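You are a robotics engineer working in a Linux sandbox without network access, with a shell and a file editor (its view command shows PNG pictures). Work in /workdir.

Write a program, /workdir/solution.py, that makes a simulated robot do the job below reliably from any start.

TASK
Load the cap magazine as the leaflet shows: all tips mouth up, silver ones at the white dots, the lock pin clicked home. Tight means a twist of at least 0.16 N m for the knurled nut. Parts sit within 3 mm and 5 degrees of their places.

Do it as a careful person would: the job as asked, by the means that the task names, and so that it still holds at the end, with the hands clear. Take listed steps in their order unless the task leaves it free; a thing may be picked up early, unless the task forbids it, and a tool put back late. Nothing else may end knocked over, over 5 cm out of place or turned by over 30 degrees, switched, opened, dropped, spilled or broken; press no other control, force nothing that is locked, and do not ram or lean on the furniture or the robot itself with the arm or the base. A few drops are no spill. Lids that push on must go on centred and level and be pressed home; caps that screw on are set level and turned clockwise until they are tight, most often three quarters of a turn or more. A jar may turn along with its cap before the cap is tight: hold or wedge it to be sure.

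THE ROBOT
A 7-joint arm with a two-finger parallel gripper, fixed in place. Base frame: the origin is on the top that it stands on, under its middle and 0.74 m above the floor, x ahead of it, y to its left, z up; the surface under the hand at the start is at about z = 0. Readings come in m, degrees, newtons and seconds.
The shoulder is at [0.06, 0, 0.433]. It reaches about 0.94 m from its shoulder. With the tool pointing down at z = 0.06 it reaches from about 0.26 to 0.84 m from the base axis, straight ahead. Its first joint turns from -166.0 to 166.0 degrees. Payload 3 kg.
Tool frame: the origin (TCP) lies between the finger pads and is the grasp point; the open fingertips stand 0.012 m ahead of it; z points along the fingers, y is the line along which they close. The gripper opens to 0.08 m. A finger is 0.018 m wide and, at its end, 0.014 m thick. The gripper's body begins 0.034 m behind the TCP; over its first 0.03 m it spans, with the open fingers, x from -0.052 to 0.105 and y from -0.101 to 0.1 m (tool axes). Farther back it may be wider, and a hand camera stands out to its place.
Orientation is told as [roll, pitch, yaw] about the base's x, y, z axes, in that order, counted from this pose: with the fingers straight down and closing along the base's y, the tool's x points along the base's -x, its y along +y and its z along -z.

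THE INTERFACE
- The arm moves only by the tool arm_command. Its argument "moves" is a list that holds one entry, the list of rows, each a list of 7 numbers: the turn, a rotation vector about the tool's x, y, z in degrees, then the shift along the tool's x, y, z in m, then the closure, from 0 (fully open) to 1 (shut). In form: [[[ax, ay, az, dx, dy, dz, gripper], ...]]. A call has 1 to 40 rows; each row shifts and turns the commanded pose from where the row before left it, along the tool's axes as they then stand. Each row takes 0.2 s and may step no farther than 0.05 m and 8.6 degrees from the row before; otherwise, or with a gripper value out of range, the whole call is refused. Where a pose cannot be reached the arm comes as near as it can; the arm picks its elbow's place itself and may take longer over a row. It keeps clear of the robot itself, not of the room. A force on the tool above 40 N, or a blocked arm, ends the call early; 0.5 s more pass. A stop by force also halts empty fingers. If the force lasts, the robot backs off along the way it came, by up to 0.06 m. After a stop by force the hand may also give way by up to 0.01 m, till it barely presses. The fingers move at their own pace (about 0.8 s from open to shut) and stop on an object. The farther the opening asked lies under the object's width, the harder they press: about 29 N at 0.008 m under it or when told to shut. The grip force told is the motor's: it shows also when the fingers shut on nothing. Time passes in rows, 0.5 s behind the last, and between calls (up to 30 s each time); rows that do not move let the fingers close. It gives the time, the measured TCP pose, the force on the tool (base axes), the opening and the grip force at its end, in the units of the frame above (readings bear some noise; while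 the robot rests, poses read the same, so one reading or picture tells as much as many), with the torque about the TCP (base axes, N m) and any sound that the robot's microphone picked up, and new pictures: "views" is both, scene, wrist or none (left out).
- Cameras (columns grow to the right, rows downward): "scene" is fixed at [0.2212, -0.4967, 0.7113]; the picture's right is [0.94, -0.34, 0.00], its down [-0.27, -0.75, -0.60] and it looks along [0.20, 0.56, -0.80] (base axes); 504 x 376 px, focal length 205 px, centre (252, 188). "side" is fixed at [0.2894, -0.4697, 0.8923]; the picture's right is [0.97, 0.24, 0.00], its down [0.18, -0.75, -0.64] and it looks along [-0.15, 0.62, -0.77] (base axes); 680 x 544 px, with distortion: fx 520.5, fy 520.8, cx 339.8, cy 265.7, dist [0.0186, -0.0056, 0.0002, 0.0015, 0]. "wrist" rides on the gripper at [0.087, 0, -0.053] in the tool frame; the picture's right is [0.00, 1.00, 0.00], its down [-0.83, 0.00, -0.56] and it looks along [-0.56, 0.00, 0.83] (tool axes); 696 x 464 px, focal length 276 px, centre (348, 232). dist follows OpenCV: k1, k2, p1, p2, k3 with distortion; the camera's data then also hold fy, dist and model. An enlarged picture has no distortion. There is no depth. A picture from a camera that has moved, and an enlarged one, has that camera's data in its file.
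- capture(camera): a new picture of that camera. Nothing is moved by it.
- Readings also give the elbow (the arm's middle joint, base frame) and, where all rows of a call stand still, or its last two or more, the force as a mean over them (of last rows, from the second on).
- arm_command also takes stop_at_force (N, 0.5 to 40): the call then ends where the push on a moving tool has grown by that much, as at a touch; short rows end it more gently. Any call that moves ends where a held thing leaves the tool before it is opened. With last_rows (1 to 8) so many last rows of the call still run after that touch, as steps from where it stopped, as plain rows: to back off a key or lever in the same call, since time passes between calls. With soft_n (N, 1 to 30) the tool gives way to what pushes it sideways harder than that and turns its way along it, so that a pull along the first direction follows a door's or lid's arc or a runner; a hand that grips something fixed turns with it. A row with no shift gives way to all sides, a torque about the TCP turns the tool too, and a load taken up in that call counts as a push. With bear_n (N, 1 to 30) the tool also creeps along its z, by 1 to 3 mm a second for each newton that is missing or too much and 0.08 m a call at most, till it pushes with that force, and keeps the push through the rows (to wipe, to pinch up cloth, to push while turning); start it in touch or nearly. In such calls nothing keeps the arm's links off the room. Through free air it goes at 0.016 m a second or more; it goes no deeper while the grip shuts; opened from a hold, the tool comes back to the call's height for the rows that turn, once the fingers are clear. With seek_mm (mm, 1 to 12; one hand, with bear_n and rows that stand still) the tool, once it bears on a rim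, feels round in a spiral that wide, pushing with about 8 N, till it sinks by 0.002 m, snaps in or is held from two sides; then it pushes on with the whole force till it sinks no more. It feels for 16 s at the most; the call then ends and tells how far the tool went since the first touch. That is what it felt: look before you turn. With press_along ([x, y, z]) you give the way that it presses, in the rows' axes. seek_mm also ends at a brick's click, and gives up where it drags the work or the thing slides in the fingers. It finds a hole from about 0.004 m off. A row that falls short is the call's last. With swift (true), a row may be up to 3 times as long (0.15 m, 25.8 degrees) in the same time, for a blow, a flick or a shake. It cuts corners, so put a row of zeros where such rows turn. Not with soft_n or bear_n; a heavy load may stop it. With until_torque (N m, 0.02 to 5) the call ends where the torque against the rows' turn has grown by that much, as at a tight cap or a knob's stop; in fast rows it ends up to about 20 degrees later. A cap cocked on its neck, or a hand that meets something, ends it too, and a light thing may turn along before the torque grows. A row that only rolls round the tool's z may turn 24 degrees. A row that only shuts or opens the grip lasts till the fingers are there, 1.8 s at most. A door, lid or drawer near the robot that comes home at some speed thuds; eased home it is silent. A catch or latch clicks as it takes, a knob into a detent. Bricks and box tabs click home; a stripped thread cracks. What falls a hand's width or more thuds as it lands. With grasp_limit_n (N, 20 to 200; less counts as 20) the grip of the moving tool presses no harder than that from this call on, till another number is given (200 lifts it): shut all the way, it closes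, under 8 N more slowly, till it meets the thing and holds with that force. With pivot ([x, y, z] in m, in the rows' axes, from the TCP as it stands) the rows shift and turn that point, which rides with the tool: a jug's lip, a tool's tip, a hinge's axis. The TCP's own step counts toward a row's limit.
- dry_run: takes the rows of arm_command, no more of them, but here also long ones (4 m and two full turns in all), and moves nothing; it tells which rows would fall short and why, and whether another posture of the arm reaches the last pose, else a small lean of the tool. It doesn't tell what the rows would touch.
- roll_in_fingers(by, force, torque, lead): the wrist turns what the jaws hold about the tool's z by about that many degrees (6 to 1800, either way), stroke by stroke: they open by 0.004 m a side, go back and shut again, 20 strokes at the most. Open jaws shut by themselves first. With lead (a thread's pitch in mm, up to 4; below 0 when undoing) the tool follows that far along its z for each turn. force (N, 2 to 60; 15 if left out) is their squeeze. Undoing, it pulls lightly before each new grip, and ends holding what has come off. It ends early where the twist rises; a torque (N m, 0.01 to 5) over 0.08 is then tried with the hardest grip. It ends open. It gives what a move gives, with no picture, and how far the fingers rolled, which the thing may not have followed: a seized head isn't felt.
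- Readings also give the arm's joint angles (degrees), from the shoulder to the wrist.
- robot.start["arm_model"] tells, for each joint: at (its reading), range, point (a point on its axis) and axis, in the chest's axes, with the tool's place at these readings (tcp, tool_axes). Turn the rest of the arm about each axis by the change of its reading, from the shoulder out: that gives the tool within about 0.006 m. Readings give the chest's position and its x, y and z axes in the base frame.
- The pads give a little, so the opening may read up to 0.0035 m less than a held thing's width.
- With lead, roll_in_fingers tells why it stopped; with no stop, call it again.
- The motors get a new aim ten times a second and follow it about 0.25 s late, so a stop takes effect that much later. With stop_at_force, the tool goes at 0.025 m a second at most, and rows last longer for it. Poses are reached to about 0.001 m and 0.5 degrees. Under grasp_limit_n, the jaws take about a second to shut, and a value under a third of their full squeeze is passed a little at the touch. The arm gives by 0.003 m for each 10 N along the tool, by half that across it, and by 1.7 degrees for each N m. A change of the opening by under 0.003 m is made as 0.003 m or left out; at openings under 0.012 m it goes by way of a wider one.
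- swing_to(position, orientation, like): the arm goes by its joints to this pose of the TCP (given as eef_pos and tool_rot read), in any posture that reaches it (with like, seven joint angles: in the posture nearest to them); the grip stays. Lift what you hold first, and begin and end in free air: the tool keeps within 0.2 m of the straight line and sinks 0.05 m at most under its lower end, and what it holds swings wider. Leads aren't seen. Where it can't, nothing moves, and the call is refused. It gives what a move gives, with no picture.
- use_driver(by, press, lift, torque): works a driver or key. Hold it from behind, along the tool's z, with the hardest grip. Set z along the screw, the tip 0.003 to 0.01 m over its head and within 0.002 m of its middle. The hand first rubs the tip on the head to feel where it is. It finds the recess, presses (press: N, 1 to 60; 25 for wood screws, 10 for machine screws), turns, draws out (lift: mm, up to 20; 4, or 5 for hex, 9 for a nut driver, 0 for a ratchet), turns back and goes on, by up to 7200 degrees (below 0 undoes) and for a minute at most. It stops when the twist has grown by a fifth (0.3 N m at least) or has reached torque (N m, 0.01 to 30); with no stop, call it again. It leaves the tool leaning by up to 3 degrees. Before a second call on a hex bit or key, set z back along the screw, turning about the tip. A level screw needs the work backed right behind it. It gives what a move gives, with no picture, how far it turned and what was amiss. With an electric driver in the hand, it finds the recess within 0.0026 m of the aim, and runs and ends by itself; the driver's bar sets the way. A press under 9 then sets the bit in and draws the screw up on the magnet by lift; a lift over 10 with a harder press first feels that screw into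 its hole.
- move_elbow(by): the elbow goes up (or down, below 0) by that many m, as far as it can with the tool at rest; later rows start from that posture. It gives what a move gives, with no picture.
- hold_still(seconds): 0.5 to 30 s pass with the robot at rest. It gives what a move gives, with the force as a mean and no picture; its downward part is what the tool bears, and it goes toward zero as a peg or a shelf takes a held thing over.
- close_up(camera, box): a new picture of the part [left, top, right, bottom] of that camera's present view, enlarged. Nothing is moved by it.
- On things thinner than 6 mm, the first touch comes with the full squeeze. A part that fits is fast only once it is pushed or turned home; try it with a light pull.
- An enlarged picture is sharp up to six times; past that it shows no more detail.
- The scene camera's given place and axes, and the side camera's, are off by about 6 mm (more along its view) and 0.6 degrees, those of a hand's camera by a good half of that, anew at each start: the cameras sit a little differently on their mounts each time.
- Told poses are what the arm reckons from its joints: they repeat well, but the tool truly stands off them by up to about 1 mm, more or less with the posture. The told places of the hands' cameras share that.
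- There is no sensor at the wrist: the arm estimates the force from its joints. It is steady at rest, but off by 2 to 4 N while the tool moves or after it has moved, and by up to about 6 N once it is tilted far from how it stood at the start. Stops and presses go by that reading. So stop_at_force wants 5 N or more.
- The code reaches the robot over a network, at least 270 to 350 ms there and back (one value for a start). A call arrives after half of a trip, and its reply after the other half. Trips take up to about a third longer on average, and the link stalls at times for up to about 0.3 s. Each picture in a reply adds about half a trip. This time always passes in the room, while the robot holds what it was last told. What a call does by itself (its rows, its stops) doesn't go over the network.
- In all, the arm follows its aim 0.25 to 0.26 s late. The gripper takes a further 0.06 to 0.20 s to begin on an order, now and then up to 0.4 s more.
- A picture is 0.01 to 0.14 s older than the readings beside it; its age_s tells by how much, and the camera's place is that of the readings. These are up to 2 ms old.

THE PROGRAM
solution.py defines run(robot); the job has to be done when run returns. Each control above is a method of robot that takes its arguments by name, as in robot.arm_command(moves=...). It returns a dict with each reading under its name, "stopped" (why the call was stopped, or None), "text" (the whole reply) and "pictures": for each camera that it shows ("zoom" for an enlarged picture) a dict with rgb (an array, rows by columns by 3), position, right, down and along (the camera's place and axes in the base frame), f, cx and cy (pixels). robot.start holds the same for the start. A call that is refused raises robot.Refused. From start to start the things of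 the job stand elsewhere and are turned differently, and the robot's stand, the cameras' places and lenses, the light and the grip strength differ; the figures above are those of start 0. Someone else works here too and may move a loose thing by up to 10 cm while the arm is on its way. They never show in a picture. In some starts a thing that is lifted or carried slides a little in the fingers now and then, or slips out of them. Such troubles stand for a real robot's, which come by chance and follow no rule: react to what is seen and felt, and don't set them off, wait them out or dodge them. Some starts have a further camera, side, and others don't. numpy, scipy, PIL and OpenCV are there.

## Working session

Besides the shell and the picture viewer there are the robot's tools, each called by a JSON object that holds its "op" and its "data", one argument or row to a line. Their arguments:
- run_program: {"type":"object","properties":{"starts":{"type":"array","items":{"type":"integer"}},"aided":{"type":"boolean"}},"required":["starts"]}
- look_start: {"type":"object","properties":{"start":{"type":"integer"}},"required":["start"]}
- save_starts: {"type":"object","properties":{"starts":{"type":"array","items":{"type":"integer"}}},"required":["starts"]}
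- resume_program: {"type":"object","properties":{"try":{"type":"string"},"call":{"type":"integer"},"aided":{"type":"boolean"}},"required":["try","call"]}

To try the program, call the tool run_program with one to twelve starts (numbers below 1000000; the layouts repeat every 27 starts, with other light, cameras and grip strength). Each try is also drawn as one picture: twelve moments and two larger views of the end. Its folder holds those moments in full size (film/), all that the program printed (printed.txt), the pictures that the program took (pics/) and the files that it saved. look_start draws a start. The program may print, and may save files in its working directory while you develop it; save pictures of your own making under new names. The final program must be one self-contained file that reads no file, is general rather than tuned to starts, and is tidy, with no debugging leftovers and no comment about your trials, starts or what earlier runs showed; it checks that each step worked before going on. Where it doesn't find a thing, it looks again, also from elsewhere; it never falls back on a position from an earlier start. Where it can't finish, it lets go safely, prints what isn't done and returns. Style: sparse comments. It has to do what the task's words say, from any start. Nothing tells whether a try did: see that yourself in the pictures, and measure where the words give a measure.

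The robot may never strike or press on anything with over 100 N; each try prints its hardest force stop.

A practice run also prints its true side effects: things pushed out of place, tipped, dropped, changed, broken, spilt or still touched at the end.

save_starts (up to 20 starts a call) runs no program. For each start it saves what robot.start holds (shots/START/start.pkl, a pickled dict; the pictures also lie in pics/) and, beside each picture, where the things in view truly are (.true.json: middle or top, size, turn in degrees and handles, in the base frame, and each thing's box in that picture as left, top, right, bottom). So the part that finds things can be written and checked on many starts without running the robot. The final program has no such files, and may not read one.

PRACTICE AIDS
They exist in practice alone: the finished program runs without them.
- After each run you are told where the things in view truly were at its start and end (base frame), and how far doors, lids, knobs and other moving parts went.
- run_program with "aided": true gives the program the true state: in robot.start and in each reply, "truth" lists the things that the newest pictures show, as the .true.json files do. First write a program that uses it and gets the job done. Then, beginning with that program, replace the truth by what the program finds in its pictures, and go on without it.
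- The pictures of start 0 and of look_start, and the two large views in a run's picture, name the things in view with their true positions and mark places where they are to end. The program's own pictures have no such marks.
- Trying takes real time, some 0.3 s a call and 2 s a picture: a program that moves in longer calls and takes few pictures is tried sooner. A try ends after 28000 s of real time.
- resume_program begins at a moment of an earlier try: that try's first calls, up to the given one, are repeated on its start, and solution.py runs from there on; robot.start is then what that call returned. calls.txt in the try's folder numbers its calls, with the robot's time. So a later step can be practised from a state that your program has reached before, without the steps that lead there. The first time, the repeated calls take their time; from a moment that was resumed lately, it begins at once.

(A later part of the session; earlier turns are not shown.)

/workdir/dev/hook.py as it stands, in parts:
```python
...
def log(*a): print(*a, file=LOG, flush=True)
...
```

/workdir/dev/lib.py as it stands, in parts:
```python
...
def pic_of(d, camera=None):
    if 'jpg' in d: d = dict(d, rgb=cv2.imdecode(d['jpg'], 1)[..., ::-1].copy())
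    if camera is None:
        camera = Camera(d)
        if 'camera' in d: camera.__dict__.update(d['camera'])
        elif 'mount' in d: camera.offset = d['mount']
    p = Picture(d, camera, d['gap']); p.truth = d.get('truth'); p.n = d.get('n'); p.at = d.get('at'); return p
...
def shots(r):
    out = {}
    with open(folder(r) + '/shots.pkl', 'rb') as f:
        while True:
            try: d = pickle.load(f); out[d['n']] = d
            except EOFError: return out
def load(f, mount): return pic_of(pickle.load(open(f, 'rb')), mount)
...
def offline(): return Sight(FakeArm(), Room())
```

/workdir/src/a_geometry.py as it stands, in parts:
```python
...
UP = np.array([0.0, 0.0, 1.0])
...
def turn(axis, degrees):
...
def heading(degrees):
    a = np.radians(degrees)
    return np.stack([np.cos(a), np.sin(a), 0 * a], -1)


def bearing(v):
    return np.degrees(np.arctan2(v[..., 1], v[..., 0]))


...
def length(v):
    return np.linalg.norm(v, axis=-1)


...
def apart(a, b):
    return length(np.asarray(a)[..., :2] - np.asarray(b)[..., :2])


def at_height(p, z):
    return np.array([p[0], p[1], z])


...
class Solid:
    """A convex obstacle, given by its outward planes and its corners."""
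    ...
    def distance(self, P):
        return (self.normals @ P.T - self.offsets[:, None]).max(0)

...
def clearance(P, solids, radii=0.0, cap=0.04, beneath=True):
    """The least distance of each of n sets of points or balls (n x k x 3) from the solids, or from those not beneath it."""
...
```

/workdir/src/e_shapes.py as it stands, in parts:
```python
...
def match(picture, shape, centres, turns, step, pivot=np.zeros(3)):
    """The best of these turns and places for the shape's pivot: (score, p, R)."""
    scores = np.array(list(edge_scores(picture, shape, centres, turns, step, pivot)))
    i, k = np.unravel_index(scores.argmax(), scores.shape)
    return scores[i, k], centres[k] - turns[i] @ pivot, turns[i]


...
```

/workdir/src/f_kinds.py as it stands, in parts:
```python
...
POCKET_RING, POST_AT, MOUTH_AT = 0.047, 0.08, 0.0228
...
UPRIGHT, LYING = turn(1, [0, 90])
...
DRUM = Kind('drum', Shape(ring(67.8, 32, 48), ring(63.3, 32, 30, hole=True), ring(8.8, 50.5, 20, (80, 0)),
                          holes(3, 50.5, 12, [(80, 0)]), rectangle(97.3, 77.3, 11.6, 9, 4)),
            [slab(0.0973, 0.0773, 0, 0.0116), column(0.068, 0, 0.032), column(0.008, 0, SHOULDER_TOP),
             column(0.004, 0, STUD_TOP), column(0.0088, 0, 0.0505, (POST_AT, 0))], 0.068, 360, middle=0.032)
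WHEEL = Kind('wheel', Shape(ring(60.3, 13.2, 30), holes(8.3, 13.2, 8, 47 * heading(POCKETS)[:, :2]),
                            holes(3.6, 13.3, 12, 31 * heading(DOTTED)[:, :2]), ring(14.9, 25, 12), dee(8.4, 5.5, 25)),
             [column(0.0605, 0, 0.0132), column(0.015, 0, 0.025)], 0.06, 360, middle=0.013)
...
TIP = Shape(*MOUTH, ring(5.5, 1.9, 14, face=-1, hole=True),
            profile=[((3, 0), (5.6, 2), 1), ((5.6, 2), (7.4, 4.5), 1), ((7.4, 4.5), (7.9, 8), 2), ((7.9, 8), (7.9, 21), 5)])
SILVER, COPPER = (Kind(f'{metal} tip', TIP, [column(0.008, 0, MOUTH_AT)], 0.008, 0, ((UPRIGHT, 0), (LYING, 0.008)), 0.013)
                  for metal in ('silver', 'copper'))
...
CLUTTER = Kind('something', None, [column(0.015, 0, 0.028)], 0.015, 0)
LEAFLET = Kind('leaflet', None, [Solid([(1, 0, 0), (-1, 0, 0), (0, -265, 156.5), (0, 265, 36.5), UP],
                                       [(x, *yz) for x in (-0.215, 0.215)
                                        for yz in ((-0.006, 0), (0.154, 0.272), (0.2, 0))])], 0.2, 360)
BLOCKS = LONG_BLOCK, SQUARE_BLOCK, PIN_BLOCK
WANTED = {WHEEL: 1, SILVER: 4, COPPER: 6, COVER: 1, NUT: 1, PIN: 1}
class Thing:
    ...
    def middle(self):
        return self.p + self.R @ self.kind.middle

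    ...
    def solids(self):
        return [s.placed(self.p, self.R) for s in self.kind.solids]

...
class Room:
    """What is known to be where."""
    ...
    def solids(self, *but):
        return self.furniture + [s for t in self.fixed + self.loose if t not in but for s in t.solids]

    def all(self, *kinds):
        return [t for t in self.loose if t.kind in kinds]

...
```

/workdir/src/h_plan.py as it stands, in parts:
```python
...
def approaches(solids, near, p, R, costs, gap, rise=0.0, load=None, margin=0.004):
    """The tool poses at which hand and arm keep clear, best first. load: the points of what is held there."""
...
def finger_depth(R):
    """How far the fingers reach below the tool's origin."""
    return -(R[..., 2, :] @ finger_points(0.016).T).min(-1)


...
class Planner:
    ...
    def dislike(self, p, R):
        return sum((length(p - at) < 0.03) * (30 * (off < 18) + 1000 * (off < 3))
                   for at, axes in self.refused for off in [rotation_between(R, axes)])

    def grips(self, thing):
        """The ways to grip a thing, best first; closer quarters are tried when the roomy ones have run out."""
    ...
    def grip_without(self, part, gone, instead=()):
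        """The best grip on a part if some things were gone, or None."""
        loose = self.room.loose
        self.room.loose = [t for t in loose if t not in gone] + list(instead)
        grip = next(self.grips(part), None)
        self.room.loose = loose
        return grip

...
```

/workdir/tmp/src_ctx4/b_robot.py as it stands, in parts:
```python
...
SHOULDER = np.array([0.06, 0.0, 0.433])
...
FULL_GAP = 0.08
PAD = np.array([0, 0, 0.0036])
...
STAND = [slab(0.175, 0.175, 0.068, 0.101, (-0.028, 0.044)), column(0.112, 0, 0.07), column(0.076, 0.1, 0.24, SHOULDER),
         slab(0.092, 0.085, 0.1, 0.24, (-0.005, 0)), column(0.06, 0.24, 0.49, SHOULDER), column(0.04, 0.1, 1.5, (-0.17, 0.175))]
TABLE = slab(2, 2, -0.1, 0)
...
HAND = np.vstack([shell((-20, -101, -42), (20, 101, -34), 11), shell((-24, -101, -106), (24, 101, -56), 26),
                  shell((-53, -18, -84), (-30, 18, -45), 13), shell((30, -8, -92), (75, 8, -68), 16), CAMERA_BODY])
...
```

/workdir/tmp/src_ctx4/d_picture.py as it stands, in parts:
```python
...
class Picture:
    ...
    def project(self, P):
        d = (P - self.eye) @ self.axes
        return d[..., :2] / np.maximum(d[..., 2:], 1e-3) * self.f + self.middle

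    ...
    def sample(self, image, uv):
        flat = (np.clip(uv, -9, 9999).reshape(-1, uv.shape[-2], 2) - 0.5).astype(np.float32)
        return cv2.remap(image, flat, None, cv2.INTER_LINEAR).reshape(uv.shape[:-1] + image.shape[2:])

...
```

```bash
cd /workdir
cat > dev/rooms.py <<'E'
exec(open('/workdir/dev/lib.py').read())
K = {k.name: k for k in (DRUM, LEAFLET, CLUTTER, *BLOCKS, *WANTED)}
ROOMS={}
for f in sorted(glob.glob('/workdir/runs/0[3-9]*_start*/room.pkl')):
    try: D=pickle.load(open(f,'rb'))
    except Exception: continue
    if len(D['things'])>15 and 'table' in D: ROOMS[int(f.split('start')[1].split('/')[0])%27]=D
class A: q=np.array([0,0,0,150,0,30,0.]); p=np.array([.4,0,.2])
def room_of(k):
    D=ROOMS[k]; things=[Thing(K[n],p,R) for n,p,R in D['things']]
    room=Room(); room.drum=things[0]; room.fixed=[t for t in things if t.kind in (DRUM,LEAFLET)]; room.loose=[t for t in things if t not in room.fixed]
    wall = Solid.__new__(Solid); wall.__dict__.update(D['wall']); room.furniture.append(wall); room.table = D['table']
    return room,Planner(A,room)
def lying(kind,xy,yaw):
    R=turn(2,yaw)@LYING; return Thing(kind,at_height(xy,0.008)-R@kind.middle,R)
def say(a): return 'NONE' if not a else f'yaw{bearing(a.R[:,1])-90:.0f} tilt{np.degrees(np.arcsin(a.R[2,0])):.0f} cost{a.cost:.0f} p{(a.p*1000).round(1)} gap{a.gap*1000:.0f}'
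E
cat > tmp/mc.py <<'E'
exec(open('/workdir/dev/rooms.py').read())
print(sorted(ROOMS))
rng=np.random.default_rng(int(sys.argv[1])); out=[]; n=0
while n<int(sys.argv[2]):
    k=rng.choice(sorted(ROOMS)); room,pl=room_of(k)
    tips=[t for t in room.all(SILVER,COPPER) if not t.in_a_hole]; w=np.array([2.5 if t.kind is SILVER else 1 for t in tips])
    t=tips[rng.choice(len(tips),p=w/w.sum())]; room.loose.remove(t)
    room.loose=[x for x in room.loose if x.kind is not WHEEL and not(x.kind.shape is TIP and (rng.random()<.5 if x.kind is t.kind else t.kind is COPPER))]
    new=lying(t.kind,t.p+rng.uniform(.05,.095)*heading(rng.uniform(0,360)),rng.uniform(0,360))
    pts=(new.p+np.outer([.006,.012,.018],new.R[:,2]))[None]
    if clearance(pts,[s for s in room.solids() if s is not TABLE])[0]<0.004: continue
    n+=1; room.loose.append(new)
    g=next(pl.grips(new),None)
    if not g:
        free=next((o.kind.name for o in room.loose if o is not new and apart(o.p,new.p)<.16 and pl.grip_without(new,[o])),None)
        d={'plate':STAND[0].distance(at_height(new.middle,.085)[None])[0],'leaflet':clearance(new.middle[None,None],room.fixed[-1].solids,cap=.3)[0],'wall':room.furniture[-1].distance(new.middle[None])[0],'reach':.9-apart(new.middle,SHOULDER)}
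        m=min(d,key=d.get); print(k,(new.middle*1000).round()[:2],round(bearing(new.R[:,2])),m,round(d[m]*1000),'freed by',free,flush=True)
E
(timeout 550 python3 tmp/mc.py 1 500 > tmp/mc1.txt &  timeout 550 python3 tmp/mc.py 2 500 > tmp/mc2.txt; wait); head -1 tmp/mc1.txt; cat tmp/mc1.txt tmp/mc2.txt | grep freed | awk '{print $(NF-4-($NF=="block"||$NF=="tip")), $NF}' | sort | uniq -c; grep plate tmp/mc?.txt | awk '{print $(NF-3-($NF=="block"||$NF=="tip"))}' | sort -n | tr '\n' ' '
```

```text
[0, 1, 2, 3, 4, 5, 6, 7, 8, 9, 10, 11, 12, 13, 14, 15, 16, 17, 18, 19, 20, 21, 22, 23, 24, 25, 26]
      2 leaflet block
     24 plate None
      2 plate block
      1 plate tip
     13 reach None
-16 -16 -16 -16 -16 -16 -16 -16 -16 -16 -16 -16 -16 -13 -11 -10 -10 -7 -7 -6 2 2 10 11 12 18 51 
```

```bash
cd /workdir && cat tmp/mc1.txt tmp/mc2.txt | grep freed | sort -k6 | cut -c1-80; cat > tmp/g83.py <<'E'
exec(open('/workdir/dev/rooms.py').read())
room,pl=room_of(2); room.loose=[t for t in room.loose if t.kind.shape is not TIP and t.kind is not WHEEL]
t=lying(COPPER,(.433,.243),-96); room.loose.append(t); print(room.fixed[-1].p,room.fixed[-1].yaw,[s.distance(t.middle[None]) for s in room.fixed[-1].solids]); print(say(next(pl.grips(t),None)))
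room.loose=[t]; print(say(next(pl.grips(t),None)))
E
python3 tmp/g83.py
```

```text
2 [137.   8.] -67 plate -10 freed by None
26 [137. -61.] 3 plate -10 freed by None
13 [134. -98.] -157 plate -13 freed by None
1 [102. -74.] -154 plate -16 freed by None
1 [102. -74.] 81 plate -16 freed by None
11 [103. 112.] 3 plate -16 freed by None
11 [126.  71.] 85 plate -16 freed by None
13 [113. -79.] -169 plate -16 freed by None
13 [127. -68.] 125 plate -16 freed by None
16 [110. -88.] -68 plate -16 freed by None
16 [115. -35.] 107 plate -16 freed by None
16 [126.  22.] 57 plate -16 freed by None
2 [114. -34.] 84 plate -16 freed by None
26 [125. -38.] 23 plate -16 freed by None
26 [130. -30.] 177 plate -16 freed by None
13 [141. -59.] 71 plate -6 freed by None
4 [140. -68.] 71 plate -7 freed by None
8 [140. -51.] -64 plate -7 freed by None
14 [838. 451.] 115 reach 1 freed by None
19 [158.   7.] -89 plate 11 freed by None
11 [159. -20.] 34 plate 12 freed by None
23 [900. 281.] 54 reach 14 freed by None
0 [165. -72.] -34 plate 18 freed by square block
15 [276. 646.] 20 leaflet 186 freed by long block
26 [278. 581.] 124 leaflet 195 freed by long block
1 [149.  -8.] -74 plate 2 freed by None
11 [785. 498.] -17 reach 20 freed by None
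23 [898. 262.] 78 reach 22 freed by None
17 [821. 436.] -55 reach 23 freed by None
23 [897. 258.] -26 reach 24 freed by None
10 [775. 502.] 90 reach 26 freed by None
23 [875. 311.] -155 reach 28 freed by None
7 [865. 338.] 10 reach 28 freed by None
3 [741. 528.] 72 reach 38 freed by None
23 [898. 188.] -121 reach 41 freed by None
23 [904. 160.] -61 reach 41 freed by None
2 [198.  11.] 4 plate 51 freed by square block
15 [414. 819.] 72 reach 8 freed by None
0 [  99. -120.] -122 plate -11 freed by None
8 [ 95. -82.] 85 plate -16 freed by None
14 [ 124. -141.] 43 plate 10 freed by silver tip
10 [ 121. -133.] -146 plate 2 freed by None
[0.4298 0.1936 0.    ] -93.8633703808077 [array([-0.0016])]
NONE
NONE
```

```bash
cd /workdir && cat > tmp/gp.py <<'E'
exec(open('/workdir/dev/rooms.py').read())
room,pl=room_of(12)
RISE=float(sys.argv[1])
def pinches(self, thing, pads, R, costs, gap, margin):
    p = pads - R @ PAD
    floor = self.room.floor(thing.middle, thing.middle[2] + 0.004, thing)
    p[:, 2] = np.maximum(p[:, 2], floor + 0.002 + finger_depth(R))
    short = np.clip(floor + margin + 0.0005 - p[:, 2] - (R[:, 2] @ HAND.T).min(1), 0, 0.007 * (margin < 0.003))
    p[:, 2] += short
    return approaches(self.room.solids(thing), self.arm.q, p, R, costs + 10000*short + self.dislike(p, R) + 50000 * (0.004 - margin),
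                      min(gap, FULL_GAP), 0.03 if margin>0.003 else RISE, np.vstack([s.corners for s in thing.solids]), margin)
if RISE: Planner.pinches=pinches
rng=np.random.default_rng(0)
for y in (0.12,0.06,0.03,0,-.03,-.06,-.09,-.12,-.135):
    row=''
    for x in (.11,.12,.13,.14,.15,.16,.17):
        s=''
        for yaw in (0,45,90,150):
            t=lying(SILVER,(x,y),yaw); room.loose=[t]
            s+='#' if length(t.middle[:2])<.12 else 'o' if next(pl.grips(t),None) else '.'
        row+=s+' '
    print(f'{y:6}',row,flush=True)
E
(python3 tmp/gp.py 0 > tmp/a.txt & python3 tmp/gp.py 0.018 > tmp/b.txt; wait); paste tmp/a.txt tmp/b.txt
```

```text
Still running in the background as job /tmp/bash_jobs.1000/32a2ea5230ff (pid 8483).
```

```bash
cd /workdir && cat > tmp/tipat.py <<'E'
exec(open('/workdir/dev/lib.py').read())
import re,collections
S=offline(); G=collections.defaultdict(list)
for d in sorted(glob.glob('/workdir/runs/04[4-9]*_start*')):
    try: L=open(d+'/log.txt').read().split('\n')[:1300]; sh=shots(d.split('/')[-1])
    except Exception: continue
    for l in L:
        m=re.match(r'  fit\[(\d+)\] tip pitch0 q([\d.]+) \[(.*?)\] .*\| (.*) d([\d.]+) yaw\S+ tilt(\d+)',l)
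        if not m or int(m[1]) not in sh: continue
        true='tip' in m[4] and 'block' not in m[4] and float(m[5])<4
        if not true and float(m[2])<0.48: continue
        pic=pic_of(sh[int(m[1])]); p=np.array([float(x) for x in m[3].split(',')])/1000
        circles = p + MOUTH_AT * UP + np.multiply.outer([0.007, 0.0095], heading(np.arange(0, 360, 10)))
        rim, around = np.median(pic.sample(pic.colours, pic.project(circles)), 1)
        row=[float(m[2]),rim[0]-around[0],rim[1],rim[0]]
        G['pocket' if p[2]>.02 else 'block',m[4] if true else 'none'].append(row)
        if true!=(row[0]>.48 and row[1]>-.12 and row[2]<2): print(d[-11:],m[1],m[4],m[5],m[6],np.round(row,2))
np.set_printoptions(precision=2)
for k in sorted(G): a=np.array(G[k]); print(k,len(a),*[n+str(np.percentile(a[:,i],[0,1,50,99,100])) for i,n in enumerate(('q','diff','warm','b'))])
E
timeout 500 python3 tmp/tipat.py; paste tmp/a.txt tmp/b.txt
```

```text
046_start69 487 copper tip 0.6 8 [ 0.41  0.12  1.2  -0.55]
047_start88 387 copper tip 1.2 0 [ 0.48  0.07  1.31 -0.71]
047_start89 408 silver tip 7.6 8 [0.52 0.08 0.29 0.36]
047_start90 809 copper tip 3.2 0 [ 0.55 -0.16  1.39 -0.6 ]
047_start90 975 copper tip 3.9 0 [ 0.   -0.01  0.51 -0.78]
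047_start91 370 copper tip 2.9 0 [ 0.    0.    0.5  -0.61]
047_start91 370 copper tip 2.7 0 [ 0.   -0.    0.5  -0.63]
047_start93 254 copper tip 3.5 0 [ 0.    0.    0.53 -0.47]
047_start93 254 copper tip 3.4 0 [ 0.    0.04  0.77 -0.5 ]
047_start93 416 copper tip 3.4 0 [ 0.   -0.    0.53 -0.48]
047_start93 416 copper tip 3.3 0 [ 0.    0.04  1.06 -0.46]
047_start93 574 copper tip 3.5 0 [ 0.   -0.    0.53 -0.48]
047_start93 574 copper tip 3.4 0 [ 0.    0.05  0.85 -0.48]
047_start93 705 copper tip 3.4 0 [ 0.   -0.    0.53 -0.47]
047_start93 705 copper tip 3.3 0 [ 0.    0.03  0.7  -0.51]
047_start93 788 copper tip 3.4 0 [ 0.   -0.    0.54 -0.47]
047_start93 788 copper tip 3.3 0 [ 0.    0.    0.65 -0.53]
047_start93 952 copper tip 3.6 0 [ 0.    0.    0.53 -0.47]
047_start93 952 copper tip 3.5 0 [ 0.    0.    0.65 -0.53]
('block', 'copper tip') 266 q[0.   0.   0.91 0.95 0.96] diff[-0.16 -0.05  0.69  1.06  1.07] warm[0.35 0.48 1.28 1.46 1.48] b[-0.78 -0.6   0.1   0.54  0.54]
('block', 'none') 350 q[0.48 0.48 0.53 0.67 0.69] diff[-1.06 -0.9  -0.52 -0.37 -0.35] warm[0.36 0.37 0.4  0.55 0.56] b[-1.45 -1.31 -0.89 -0.62 -0.61]
('block', 'silver tip') 61 q[0.84 0.84 0.92 0.97 0.98] diff[0.77 0.77 1.   1.21 1.22] warm[0.36 0.36 0.43 0.54 0.55] b[-0.15 -0.    0.48  0.71  0.75]
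('pocket', 'copper tip') 346 q[0.41 0.67 0.89 0.95 0.98] diff[0.07 0.33 0.69 1.09 1.32] warm[0.42 0.56 1.44 1.65 1.65] b[-0.84 -0.64 -0.04  0.69  0.96]
('pocket', 'none') 428 q[0.48 0.49 0.57 0.68 0.7 ] diff[-1.04 -0.91 -0.61 -0.37  0.08] warm[0.29 2.05 2.59 3.06 3.16] b[-1.85 -1.69 -1.21 -0.84  0.36]
('pocket', 'silver tip') 443 q[0.67 0.71 0.87 0.94 0.96] diff[0.1  0.57 1.03 1.18 1.21] warm[0.32 0.33 0.42 0.75 0.78] b[-0.34 -0.23  0.42  0.89  0.95]
  0.12 .... .... .... .... o.o. oooo oooo 	  0.12 .... o... o.o. o.oo o.oo oooo oooo 
  0.06 .... .... .... .... o... oooo oooo 	  0.06 .... .... .... o... o.oo oooo oooo 
  0.03 #### .... .... .... .... oo.. oooo 	  0.03 #### .... .... .... o... ooo. oooo 
     0 #### .... .... .... .... o... oooo 	     0 #### .... .... .... o... ooo. oooo 
 -0.03 #### .... .... .... .... o... oooo 	 -0.03 #### .... .... .... o... oooo oooo 
 -0.06 .... .... .... .... o... oooo oooo 	 -0.06 .... .... .... o.o. oooo oooo oooo 
 -0.09 .... .... .... .... o.o. oooo oooo 	 -0.09 .... o... o.oo oooo oooo oooo oooo 
```

```bash
cd /workdir && wc -l src/*.py && cat src/a_geometry.py src/b_robot.py src/c_arm.py
```

```text
  139 src/a_geometry.py
  166 src/b_robot.py
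  132 src/c_arm.py
  104 src/d_picture.py
  159 src/e_shapes.py
  124 src/f_kinds.py
  310 src/g_sight.py
  263 src/h_plan.py
  489 src/i_job.py
 1886 total
"""Loads the cap magazine: wheel, silver tips, copper tips, cover, nut, lock pin."""
import heapq
import itertools
import re
from functools import cached_property

import cv2
import numpy as np
from scipy.optimize import least_squares
from scipy.spatial.transform import Rotation

UP = np.array([0.0, 0.0, 1.0])
DOWNWARD = np.diag([-1.0, 1.0, -1.0])


class Trouble(Exception):
    """A step did not work out."""


class Again(Trouble):
    """A step has to be planned anew; nothing has been lost from sight."""


class OutOfReach(Again):
    """The arm can't take a pose."""


# ---------------------------------------------------------------- geometry

def turn(axis, degrees):
    a = np.radians(np.asarray(degrees, float))
    i, j = (axis + 1) % 3, (axis + 2) % 3
    M = np.zeros(a.shape + (3, 3))
    M[..., axis, axis] = 1
    M[..., i, i] = M[..., j, j] = np.cos(a)
    M[..., j, i] = np.sin(a)
    M[..., i, j] = -np.sin(a)
    return M


def spin(vector):
    return Rotation.from_rotvec(vector).as_matrix()


def attitude(yaw, tilt=0.0):
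    """Tool axes; a positive tilt lifts the camera's side."""
    return turn(2, yaw) @ turn(1, tilt) @ DOWNWARD


def heading(degrees):
    a = np.radians(degrees)
    return np.stack([np.cos(a), np.sin(a), 0 * a], -1)


def bearing(v):
    return np.degrees(np.arctan2(v[..., 1], v[..., 0]))


def wrap(degrees, period=360):
    return (degrees + period / 2) % period - period / 2


def length(v):
    return np.linalg.norm(v, axis=-1)


def unit(v):
    return v / np.maximum(length(v), 1e-12)[..., None]


def apart(a, b):
    return length(np.asarray(a)[..., :2] - np.asarray(b)[..., :2])


def at_height(p, z):
    return np.array([p[0], p[1], z])


def angle_between(a, b):
    return np.degrees(np.arccos(np.clip((unit(a) * unit(b)).sum(-1), -1, 1)))


def rotation_between(A, B):
    return np.degrees(np.arccos(np.clip(((A * B).sum((-1, -2)) - 1) / 2, -1, 1)))


def swivel(a, b):
    """The least rotation that takes direction a to direction b."""
    return spin(unit(np.cross(a, b)) * np.radians(angle_between(a, b)))


def leans(*angles):
    """No turn, and leans by these angles to eight sides."""
    return spin([0 * UP] + [np.radians(a) * h for a in angles for h in heading(np.arange(0, 360, 45))])


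class Solid:
    """A convex obstacle, given by its outward planes and its corners."""

    def __init__(self, normals, corners):
        self.normals, self.corners = unit(np.array(normals, np.float32)), np.array(corners, float)
        self.offsets = (self.normals @ self.corners.T).max(1).astype(np.float32)
        self.low, self.high = self.corners.min(0), self.corners.max(0)

    def distance(self, P):
        return (self.normals @ P.T - self.offsets[:, None]).max(0)

    def placed(self, p, R):
        return Solid(self.normals @ R.T, p + self.corners @ R.T)


def prism(outline, normals, bottom, top):
    return Solid([*normals, UP, -UP], [at_height(c, z) for c in outline for z in (bottom, top)])


def column(r, bottom, top, at=(0, 0)):
    around = heading(np.arange(0, 360, 22.5))
    return prism(at_height(at, 0) + r * around, around, bottom, top)


def slab(x, y, bottom, top, at=(0, 0)):
    outline = [(at[0] + i * x, at[1] + j * y) for i in (-1, 1) for j in (-1, 1)]
    return prism(outline, heading(np.arange(0, 360, 90.0)), bottom, top)


def clearance(P, solids, radii=0.0, cap=0.04, beneath=True):
    """The least distance of each of n sets of points or balls (n x k x 3) from the solids, or from those not beneath it."""
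    out, Q = np.full(len(P), cap), np.ascontiguousarray(np.moveaxis(P, 2, 0), np.float32)
    low, high = Q.min(2) - cap - np.max(radii), Q.max(2) + cap + np.max(radii)
    if not beneath:
        low[2] += cap - 0.0005
    bounds = np.reshape([(s.low, s.high) for s in solids], (-1, 2, 3, 1))
    near = ((low < bounds[:, 1]) & (high > bounds[:, 0])).all(1)
    for k in np.nonzero(near.any(1))[0]:
        d = solids[k].distance(Q[:, near[k]].reshape(3, -1).T).reshape(-1, P.shape[1]) - radii
        out[near[k]] = np.minimum(out[near[k]], d.min(1))
    return out


# ---------------------------------------------------------------- the robot's shape and kinematics

SHOULDER = np.array([0.06, 0.0, 0.433])
UPPER_ARM, FOREARM = np.array([0.0825, 0, 0.316]), np.array([-0.0825, 0, 0.384])
WRIST_TO_TOOL = np.array([-0.088, 0, 0.207])
LIMITS = np.array([[-164, 164], [-99, 99], [-164, 164], [6, 174], [-164, 164], [-33, 179], [-209, 119]], float)
FULL_GAP = 0.08
PAD = np.array([0, 0, 0.0036])
CAMERA_AT = np.array([0.0868, 0, -0.0534])
CAMERA_AXES = np.array([[0, -0.8268, -0.5625], [1, 0, 0], [0, -0.5625, 0.8268]])

# Balls (x, y, z, r in mm) on each link, from the shoulder to the hand.
LINK_BALLS = [np.array(balls) / 1000 for balls in (
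    [(0, -75, 0, 58), (0, -35, -60, 60)],
    [(0, 75, 0, 58), (0, 35, 60, 60), (0, 0, 120, 58), (0, 0, 180, 58)],
    [(-82, 0, -80, 60), (-40, 35, -35, 58), (0, 60, 0, 55)],
    [(0, -60, 0, 55), (-40, -35, 40, 58), (-82, 0, 90, 58)],
    [(0, 0, -230, 58), (0, 40, -180, 50), (0, 80, -130, 34), (0, 90, -80, 36), (0, 80, -5, 53), (0, 30, 0, 50)],
    [(0, -5, 0, 50), (-45, 0, 0, 50), (-88, 0, -35, 50), (-88, 0, 15, 48)],
    [(0, 0, -135, 48), (0, -70, -125, 28), (0, 78, -108, 26), (0, -75, -68, 36), (0, 75, -68, 36),
     (93, 0, -65, 26), (-40, 0, -64, 26)])]
BALL_RADII = np.concatenate([b[:, 3] for b in LINK_BALLS])
BALL_LINK = np.concatenate([[i] * len(b) for i, b in enumerate(LINK_BALLS)])
BALL_PAIRS = np.nonzero((BALL_LINK[None] - BALL_LINK[:, None] >= 3)
                        | ((BALL_LINK[None] == 6) & (BALL_LINK[:, None] == 4)))
OUTER_BALLS = (BALL_LINK >= 2) & (np.arange(len(BALL_LINK)) < len(BALL_LINK) - 4)
STAND = [slab(0.175, 0.175, 0.068, 0.101, (-0.028, 0.044)), column(0.112, 0, 0.07), column(0.076, 0.1, 0.24, SHOULDER),
         slab(0.092, 0.085, 0.1, 0.24, (-0.005, 0)), column(0.06, 0.24, 0.49, SHOULDER), column(0.04, 0.1, 1.5, (-0.17, 0.175))]
TABLE = slab(2, 2, -0.1, 0)
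LEVERS = np.array([0.6, 0.65, 0.5, 0.5, 0.25, 0.25, 0.12]) * np.pi / 180


def shell(lo, hi, step):
    """Points on the faces of a box given in mm."""
    axes = [np.linspace(a, b, int(np.ceil((b - a) / step)) + 1) for a, b in zip(lo, hi)]
    P = np.stack(np.meshgrid(*axes), -1).reshape(-1, 3)
    return P[((P == lo) | (P == hi)).any(1)] / 1000


FINGER = np.vstack([shell((-9, 0, -5), (9, 14, 9.5), 7.5), shell((-6.5, 0, 12), (6.5, 14, 12.3), 14),
                    shell((-10, 11, -15), (10, 20, -14), 10), shell((-11, 12, -34), (11, 26, -22), 14)])
FINGER_OUTLINES = [shell((-10, -0.5, -6), (10, 15, 13), 30),
                   np.vstack([shell((-10, 3, -6), (10, 15, -5), 30), shell((-12, 10, -36), (12, 27, -20), 30)])]
CAMERA_BODY = shell((-17, -14, -26), (17, 14, 1), 14) @ CAMERA_AXES.T + CAMERA_AT
HAND = np.vstack([shell((-20, -101, -42), (20, 101, -34), 11), shell((-24, -101, -106), (24, 101, -56), 26),
                  shell((-53, -18, -84), (-30, 18, -45), 13), shell((30, -8, -92), (75, 8, -68), 16), CAMERA_BODY])


def finger_points(gap):
    finger = FINGER + [0, gap / 2, 0]
    return np.vstack([finger, finger * [1, -1, 1]])


def place_points(points, p, R):
    return p[..., None, :] + points @ np.swapaxes(R, -1, -2)


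def chain(q):
    """The place and axes of each link for joint readings q."""
    R1 = turn(2, q[..., 0])
    R2 = R1 @ turn(1, q[..., 1])
    R3 = R2 @ turn(2, q[..., 2])
    R4 = R3 @ turn(1, q[..., 3])
    R5 = R4 @ turn(2, q[..., 4])
    R6 = R5 @ turn(1, q[..., 5])
    elbow = SHOULDER + R3 @ UPPER_ARM
    wrist = elbow + R4 @ FOREARM
    shoulder = np.broadcast_to(SHOULDER, elbow.shape)
    return [(shoulder, R1), (shoulder, R2), (elbow, R3), (elbow, R4), (wrist, R5), (wrist, R6),
            (wrist + R6 @ WRIST_TO_TOOL, R6 @ turn(2, q[..., 6]))]


def postures(p, R, q7=np.arange(-203.0, 116.0, 3.0)):
    """The elbow-up postures that put the tool at this pose, one for each feasible last-joint angle."""
    R6 = R @ turn(2, -q7)
    d = p - R6 @ WRIST_TO_TOOL - SHOULDER
    a, b = length(UPPER_ARM), length(FOREARM)
    found = []
    with np.errstate(invalid='ignore'):
        q4 = np.degrees(np.arccos((length(d) ** 2 - a * a - b * b) / (2 * a * b))) + angle_between(UPPER_ARM, FOREARM)
        v4 = turn(1, -q4) @ UPPER_ARM + FOREARM
        v6 = np.einsum('nij,ni->nj', R6, d)
        roll = np.degrees(np.arcsin(-v6[:, 1] / v4[:, 0]))
        for q5 in (roll, wrap(180 - roll)):
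            q6 = wrap(np.degrees(np.arctan2(v4[:, 0] * np.cos(np.radians(q5)), v4[:, 2])
                                 - np.arctan2(v6[:, 0], v6[:, 2])))
            R3 = R6 @ turn(1, -q6) @ turn(2, -q5) @ turn(1, -q4)
            for s in (1, -1):
                found.append(np.stack([bearing(s * R3[:, :, 2]), s * np.degrees(np.arccos(R3[:, 2, 2])),
                                       bearing(s * R3[:, 2] * [-1, 1, 0]), q4, q5, q6, q7], 1))
    q = np.vstack(found)
    return q[(joint_room(q) > 2) & (abs(q[:, 2]) < 110) & (q[:, 3] > 30)]


def joint_room(q):
    return np.minimum(q - LIMITS[:, 0], LIMITS[:, 1] - q).min(-1)


def arm_clearance(q, solids):
    """How far each posture keeps from the arm itself and from the solids."""
    balls = np.concatenate([place_points(b[:, :3], *link) for b, link in zip(LINK_BALLS, chain(q))], 1)
    i, j = BALL_PAIRS
    own = (length(balls[:, i] - balls[:, j]) - BALL_RADII[i] - BALL_RADII[j]).min(1)
    return own, clearance(balls[:, OUTER_BALLS], solids, BALL_RADII[OUTER_BALLS])


def best_posture(p, R, solids, near, keep=0.07):
    """The easiest clear posture for a tool pose and its cost, or (None, inf)."""
    q = postures(p, R)
    if not len(q):
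        return None, np.inf
    own, room = arm_clearance(q, solids)
    room = np.minimum(own + 0.005, room)
    cost = (0.12 * abs(q[:, 2]) + 0.06 * abs(q[:, 4]) + keep * length(q - near)
            + 1.5 * np.maximum(18 - joint_room(q), 0) + 0.8 * np.maximum(55 - q[:, 3], 0) + 600 * (0.04 - room))
    cost[room < 0.004] = np.inf
    k = cost.argmin()
    return (q[k], cost[k]) if np.isfinite(cost[k]) else (None, np.inf)


def route(start, goal, points, solids, rng):
    """Postures from start to goal, joined by straight joint moves that keep the arm and the tool's points clear."""
    def state(q):
        p, R = chain(q)[-1]
        own, room = arm_clearance(q, solids)
        return p, own, np.minimum(room, clearance(place_points(points, p, R), solids))

    ends, own_at_ends, room_at_ends = state(np.array([start, goal]))

    def clear(q):
        p, own, room = state(q)
        need = (room_at_ends - 0.002 + 0.15 * length(p[:, None] - ends)).min(1)
        return (room > np.minimum(need, 0.02)) & (own > min(0, own_at_ends.min()) - 0.001)

    def passable(a, b):
        q = np.linspace(a, b, int(abs(b - a) @ LEVERS / 0.012) + 3)[1:-1]
        return clear(q[len(q) % 5 // 2::5]).all() and clear(q).all()

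    if passable(start, goal):
        return [goal]
    vias = [best_posture(p + h * UP, R, solids, q, 0.5)[0]
            for q in (start, goal) for p, R in [chain(q)[-1]] for h in (0.04, 0.1, 0.18, 0.3)]
    scattered = (start + rng.uniform(-0.1, 1.1, (400, 1)) * (goal - start) + [0, -8, 0, -12, 0, 0, 0]
                 + rng.normal(size=(400, 7)) * rng.uniform(0.2, 1, (400, 1)) * [25, 20, 20, 25, 30, 25, 40])
    vias = np.vstack([q for q in vias if q is not None] + [scattered[joint_room(scattered) > 3]])
    nodes = np.vstack([start, goal, vias[clear(vias)][:90]])
    cost = length((nodes[:, None] - nodes) * LEVERS) + 0.15
    queue, came_from = [(0, 0, 0, 0)], {}
    for _ in range(2500):
        if not queue:
            break
        _, spent, node, parent = heapq.heappop(queue)
        if node in came_from or (node and not passable(nodes[parent], nodes[node])):
            continue
        came_from[node] = parent
        if node == 1:
            way = [1]
            while came_from[way[-1]]:
                way.append(came_from[way[-1]])
            return list(nodes[way[::-1]])
        for k in range(1, len(nodes)):
            if k not in came_from:
                heapq.heappush(queue, (spent + cost[node, k] + 1.3 * cost[k, 1] * (k != 1), spent + cost[node, k], k, node))
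    raise OutOfReach('no clear way for the arm')


# ---------------------------------------------------------------- moving

THREAD_PITCH = 1.25
TIGHT = 0.24


class Arm:
    """Keeps the readings and the commanded pose (aim, axes), from which all rows are counted."""

    def __init__(self, robot):
        self.robot = robot
        self.take(robot.start)
        self.aim, self.axes = self.p, self.R
        self.closure = float(np.clip(1 - self.gap / FULL_GAP, 0, 1))

    def take(self, reply):
        self.p = np.array(reply['eef_pos'], float)
        self.R = Rotation.from_euler('xyz', reply['tool_rot'], degrees=True).as_matrix() @ DOWNWARD
        self.q = np.array(reply['joint angles'], float)
        self.gap, self.twist = reply['finger_gap'], reply['wrist_torque'][2]
        self.stopped = reply['stopped']
        self.text = reply['text']

    def rows(self, way, step):
        poses, rows = [(self.aim, self.axes)], []
        for goal, axes in way:
            p, R = poses[-1]
            vector = Rotation.from_matrix(R.T @ axes).as_rotvec()
            n = int(max(1, np.ceil(length(goal - p) / step), np.ceil(np.degrees(length(vector)) / 6)))
            for i in range(1, n + 1):
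                shift = poses[-1][1].T @ (goal - p) / n
                rows.append([*np.degrees(vector / n).tolist(), *shift.tolist(), self.closure])
                poses.append((p + (goal - p) * i / n, R @ spin(vector * i / n)))
        return poses, rows

    def follow(self, way, step=0.012, **options):
        """Straight moves through poses; False if the arm was stopped."""
        poses, rows = self.rows(way, step)
        for first in range(0, len(rows), 40):
            self.take(self.robot.arm_command(moves=[rows[first:first + 40]], **options))
            if self.stopped:
                row = re.search(r'row (\d+)', self.stopped)
                k = min(first + (int(row[1]) if row else 1), len(rows))
                (start, _), (end, self.axes) = poses[k - 1], poses[k]
                self.aim = start + unit(end - start) * ((self.p - start) @ unit(end - start))
                if 'measured' in self.stopped or length(self.aim - self.p) > 0.003 or rotation_between(self.axes, self.R) > 1.5:
                    self.aim, self.axes = self.p, self.R
                return False
        self.aim, self.axes = poses[-1]
        return True

    def move(self, p, R=None, step=0.012, **options):
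        return self.follow([(p, self.axes if R is None else R)], step, **options)

    def feel(self, p, force=7):
        """Moves on to p, slowly at the last, until it touches something; True if it got there."""
        for _ in range(4):
            before, way = self.p, p - self.aim
            stops = [(p - left * unit(way), self.axes) for left in (0.004, 0.003, 0.002, 0.001) if left < length(way)]
            if self.follow([*stops, (p, self.axes)], 0.004, stop_at_force=force):
                return length(self.p - p) < 0.008
            if length(self.p - before) < 0.001:
                break
        return False

    def seek(self, force, width):
        """Bears down and feels round for a hole."""
        self.take(self.robot.arm_command(moves=[[[0] * 6 + [self.closure]] * 3], bear_n=force, seek_mm=width,
                                         press_along=(self.R.T @ -UP).tolist()))
        self.aim, self.axes = self.p, self.R

    def roll(self, degrees):
        """Turns what is between the fingers along a thread, stroke by stroke; True if it ran against the twist."""
        self.take(self.robot.roll_in_fingers(by=degrees, force=20, torque=0.32, lead=np.copysign(THREAD_PITCH, degrees).item()))
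        self.aim, self.axes, self.closure = self.p, self.R, float(np.clip(1 - self.gap / FULL_GAP, 0, 1))
        return 'torque asked' in self.text

    def holds_twist(self):
        """Turns the grip clockwise by steps. The twist is read as what opening takes away, which leaves out the joints' friction."""
        gap = self.gap
        if self.q[6] > 50:
            self.move(self.aim, self.axes @ turn(2, -65))
        for _ in range(7):
            self.set_gap(0)
            self.move(self.aim, self.axes @ turn(2, 8))
            self.rest()
            loaded = self.twist
            self.set_gap(gap)
            self.rest()
            if loaded - self.twist > TIGHT:
                return True
        return False

    def reaches(self, way):
        return 'would fall short' not in self.robot.dry_run(moves=[self.rows(way, 0.02)[1]])['text']

    def settle(self, p, R):
        """Takes out the small errors that friction leaves."""
        self.move(p, R)
        for _ in range(3):
            self.rest()
            if apart(p, self.p) < 0.0003 and rotation_between(R, self.R) < 0.4:
                break
            self.move(self.aim + p - self.p, R @ self.R.T @ self.axes)

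    def swing(self, q, splits=2):
        """A straight joint move, in parts if it is long or refused."""
        start = self.q
        if abs(q - start).max() < 100:
            p, R = chain(q)[-1]
            angles = Rotation.from_matrix(R @ DOWNWARD).as_euler('xyz', degrees=True)
            try:
                self.take(self.robot.swing_to(position=p.tolist(), orientation=angles.tolist(), like=q.tolist()))
                self.aim, self.axes = (self.p, self.R) if self.stopped else (p, R)
                return not self.stopped
            except self.robot.Refused:
                if not splits:
                    return self.follow(list(zip(*chain(np.linspace(start, q, 7)[1:])[-1])), 0.03) and length(self.p - p) < 0.01
                splits -= 1
        return self.swing((start + q) / 2, splits) and self.swing(q, splits)

    def set_gap(self, gap):
        closure = float(np.clip(1 - gap / FULL_GAP, 0, 1))
        if closure != self.closure:
            self.closure = closure
            if not self.move(self.aim):
                self.move(self.aim)

    def rest(self):
        self.take(self.robot.hold_still(seconds=0.5))
```

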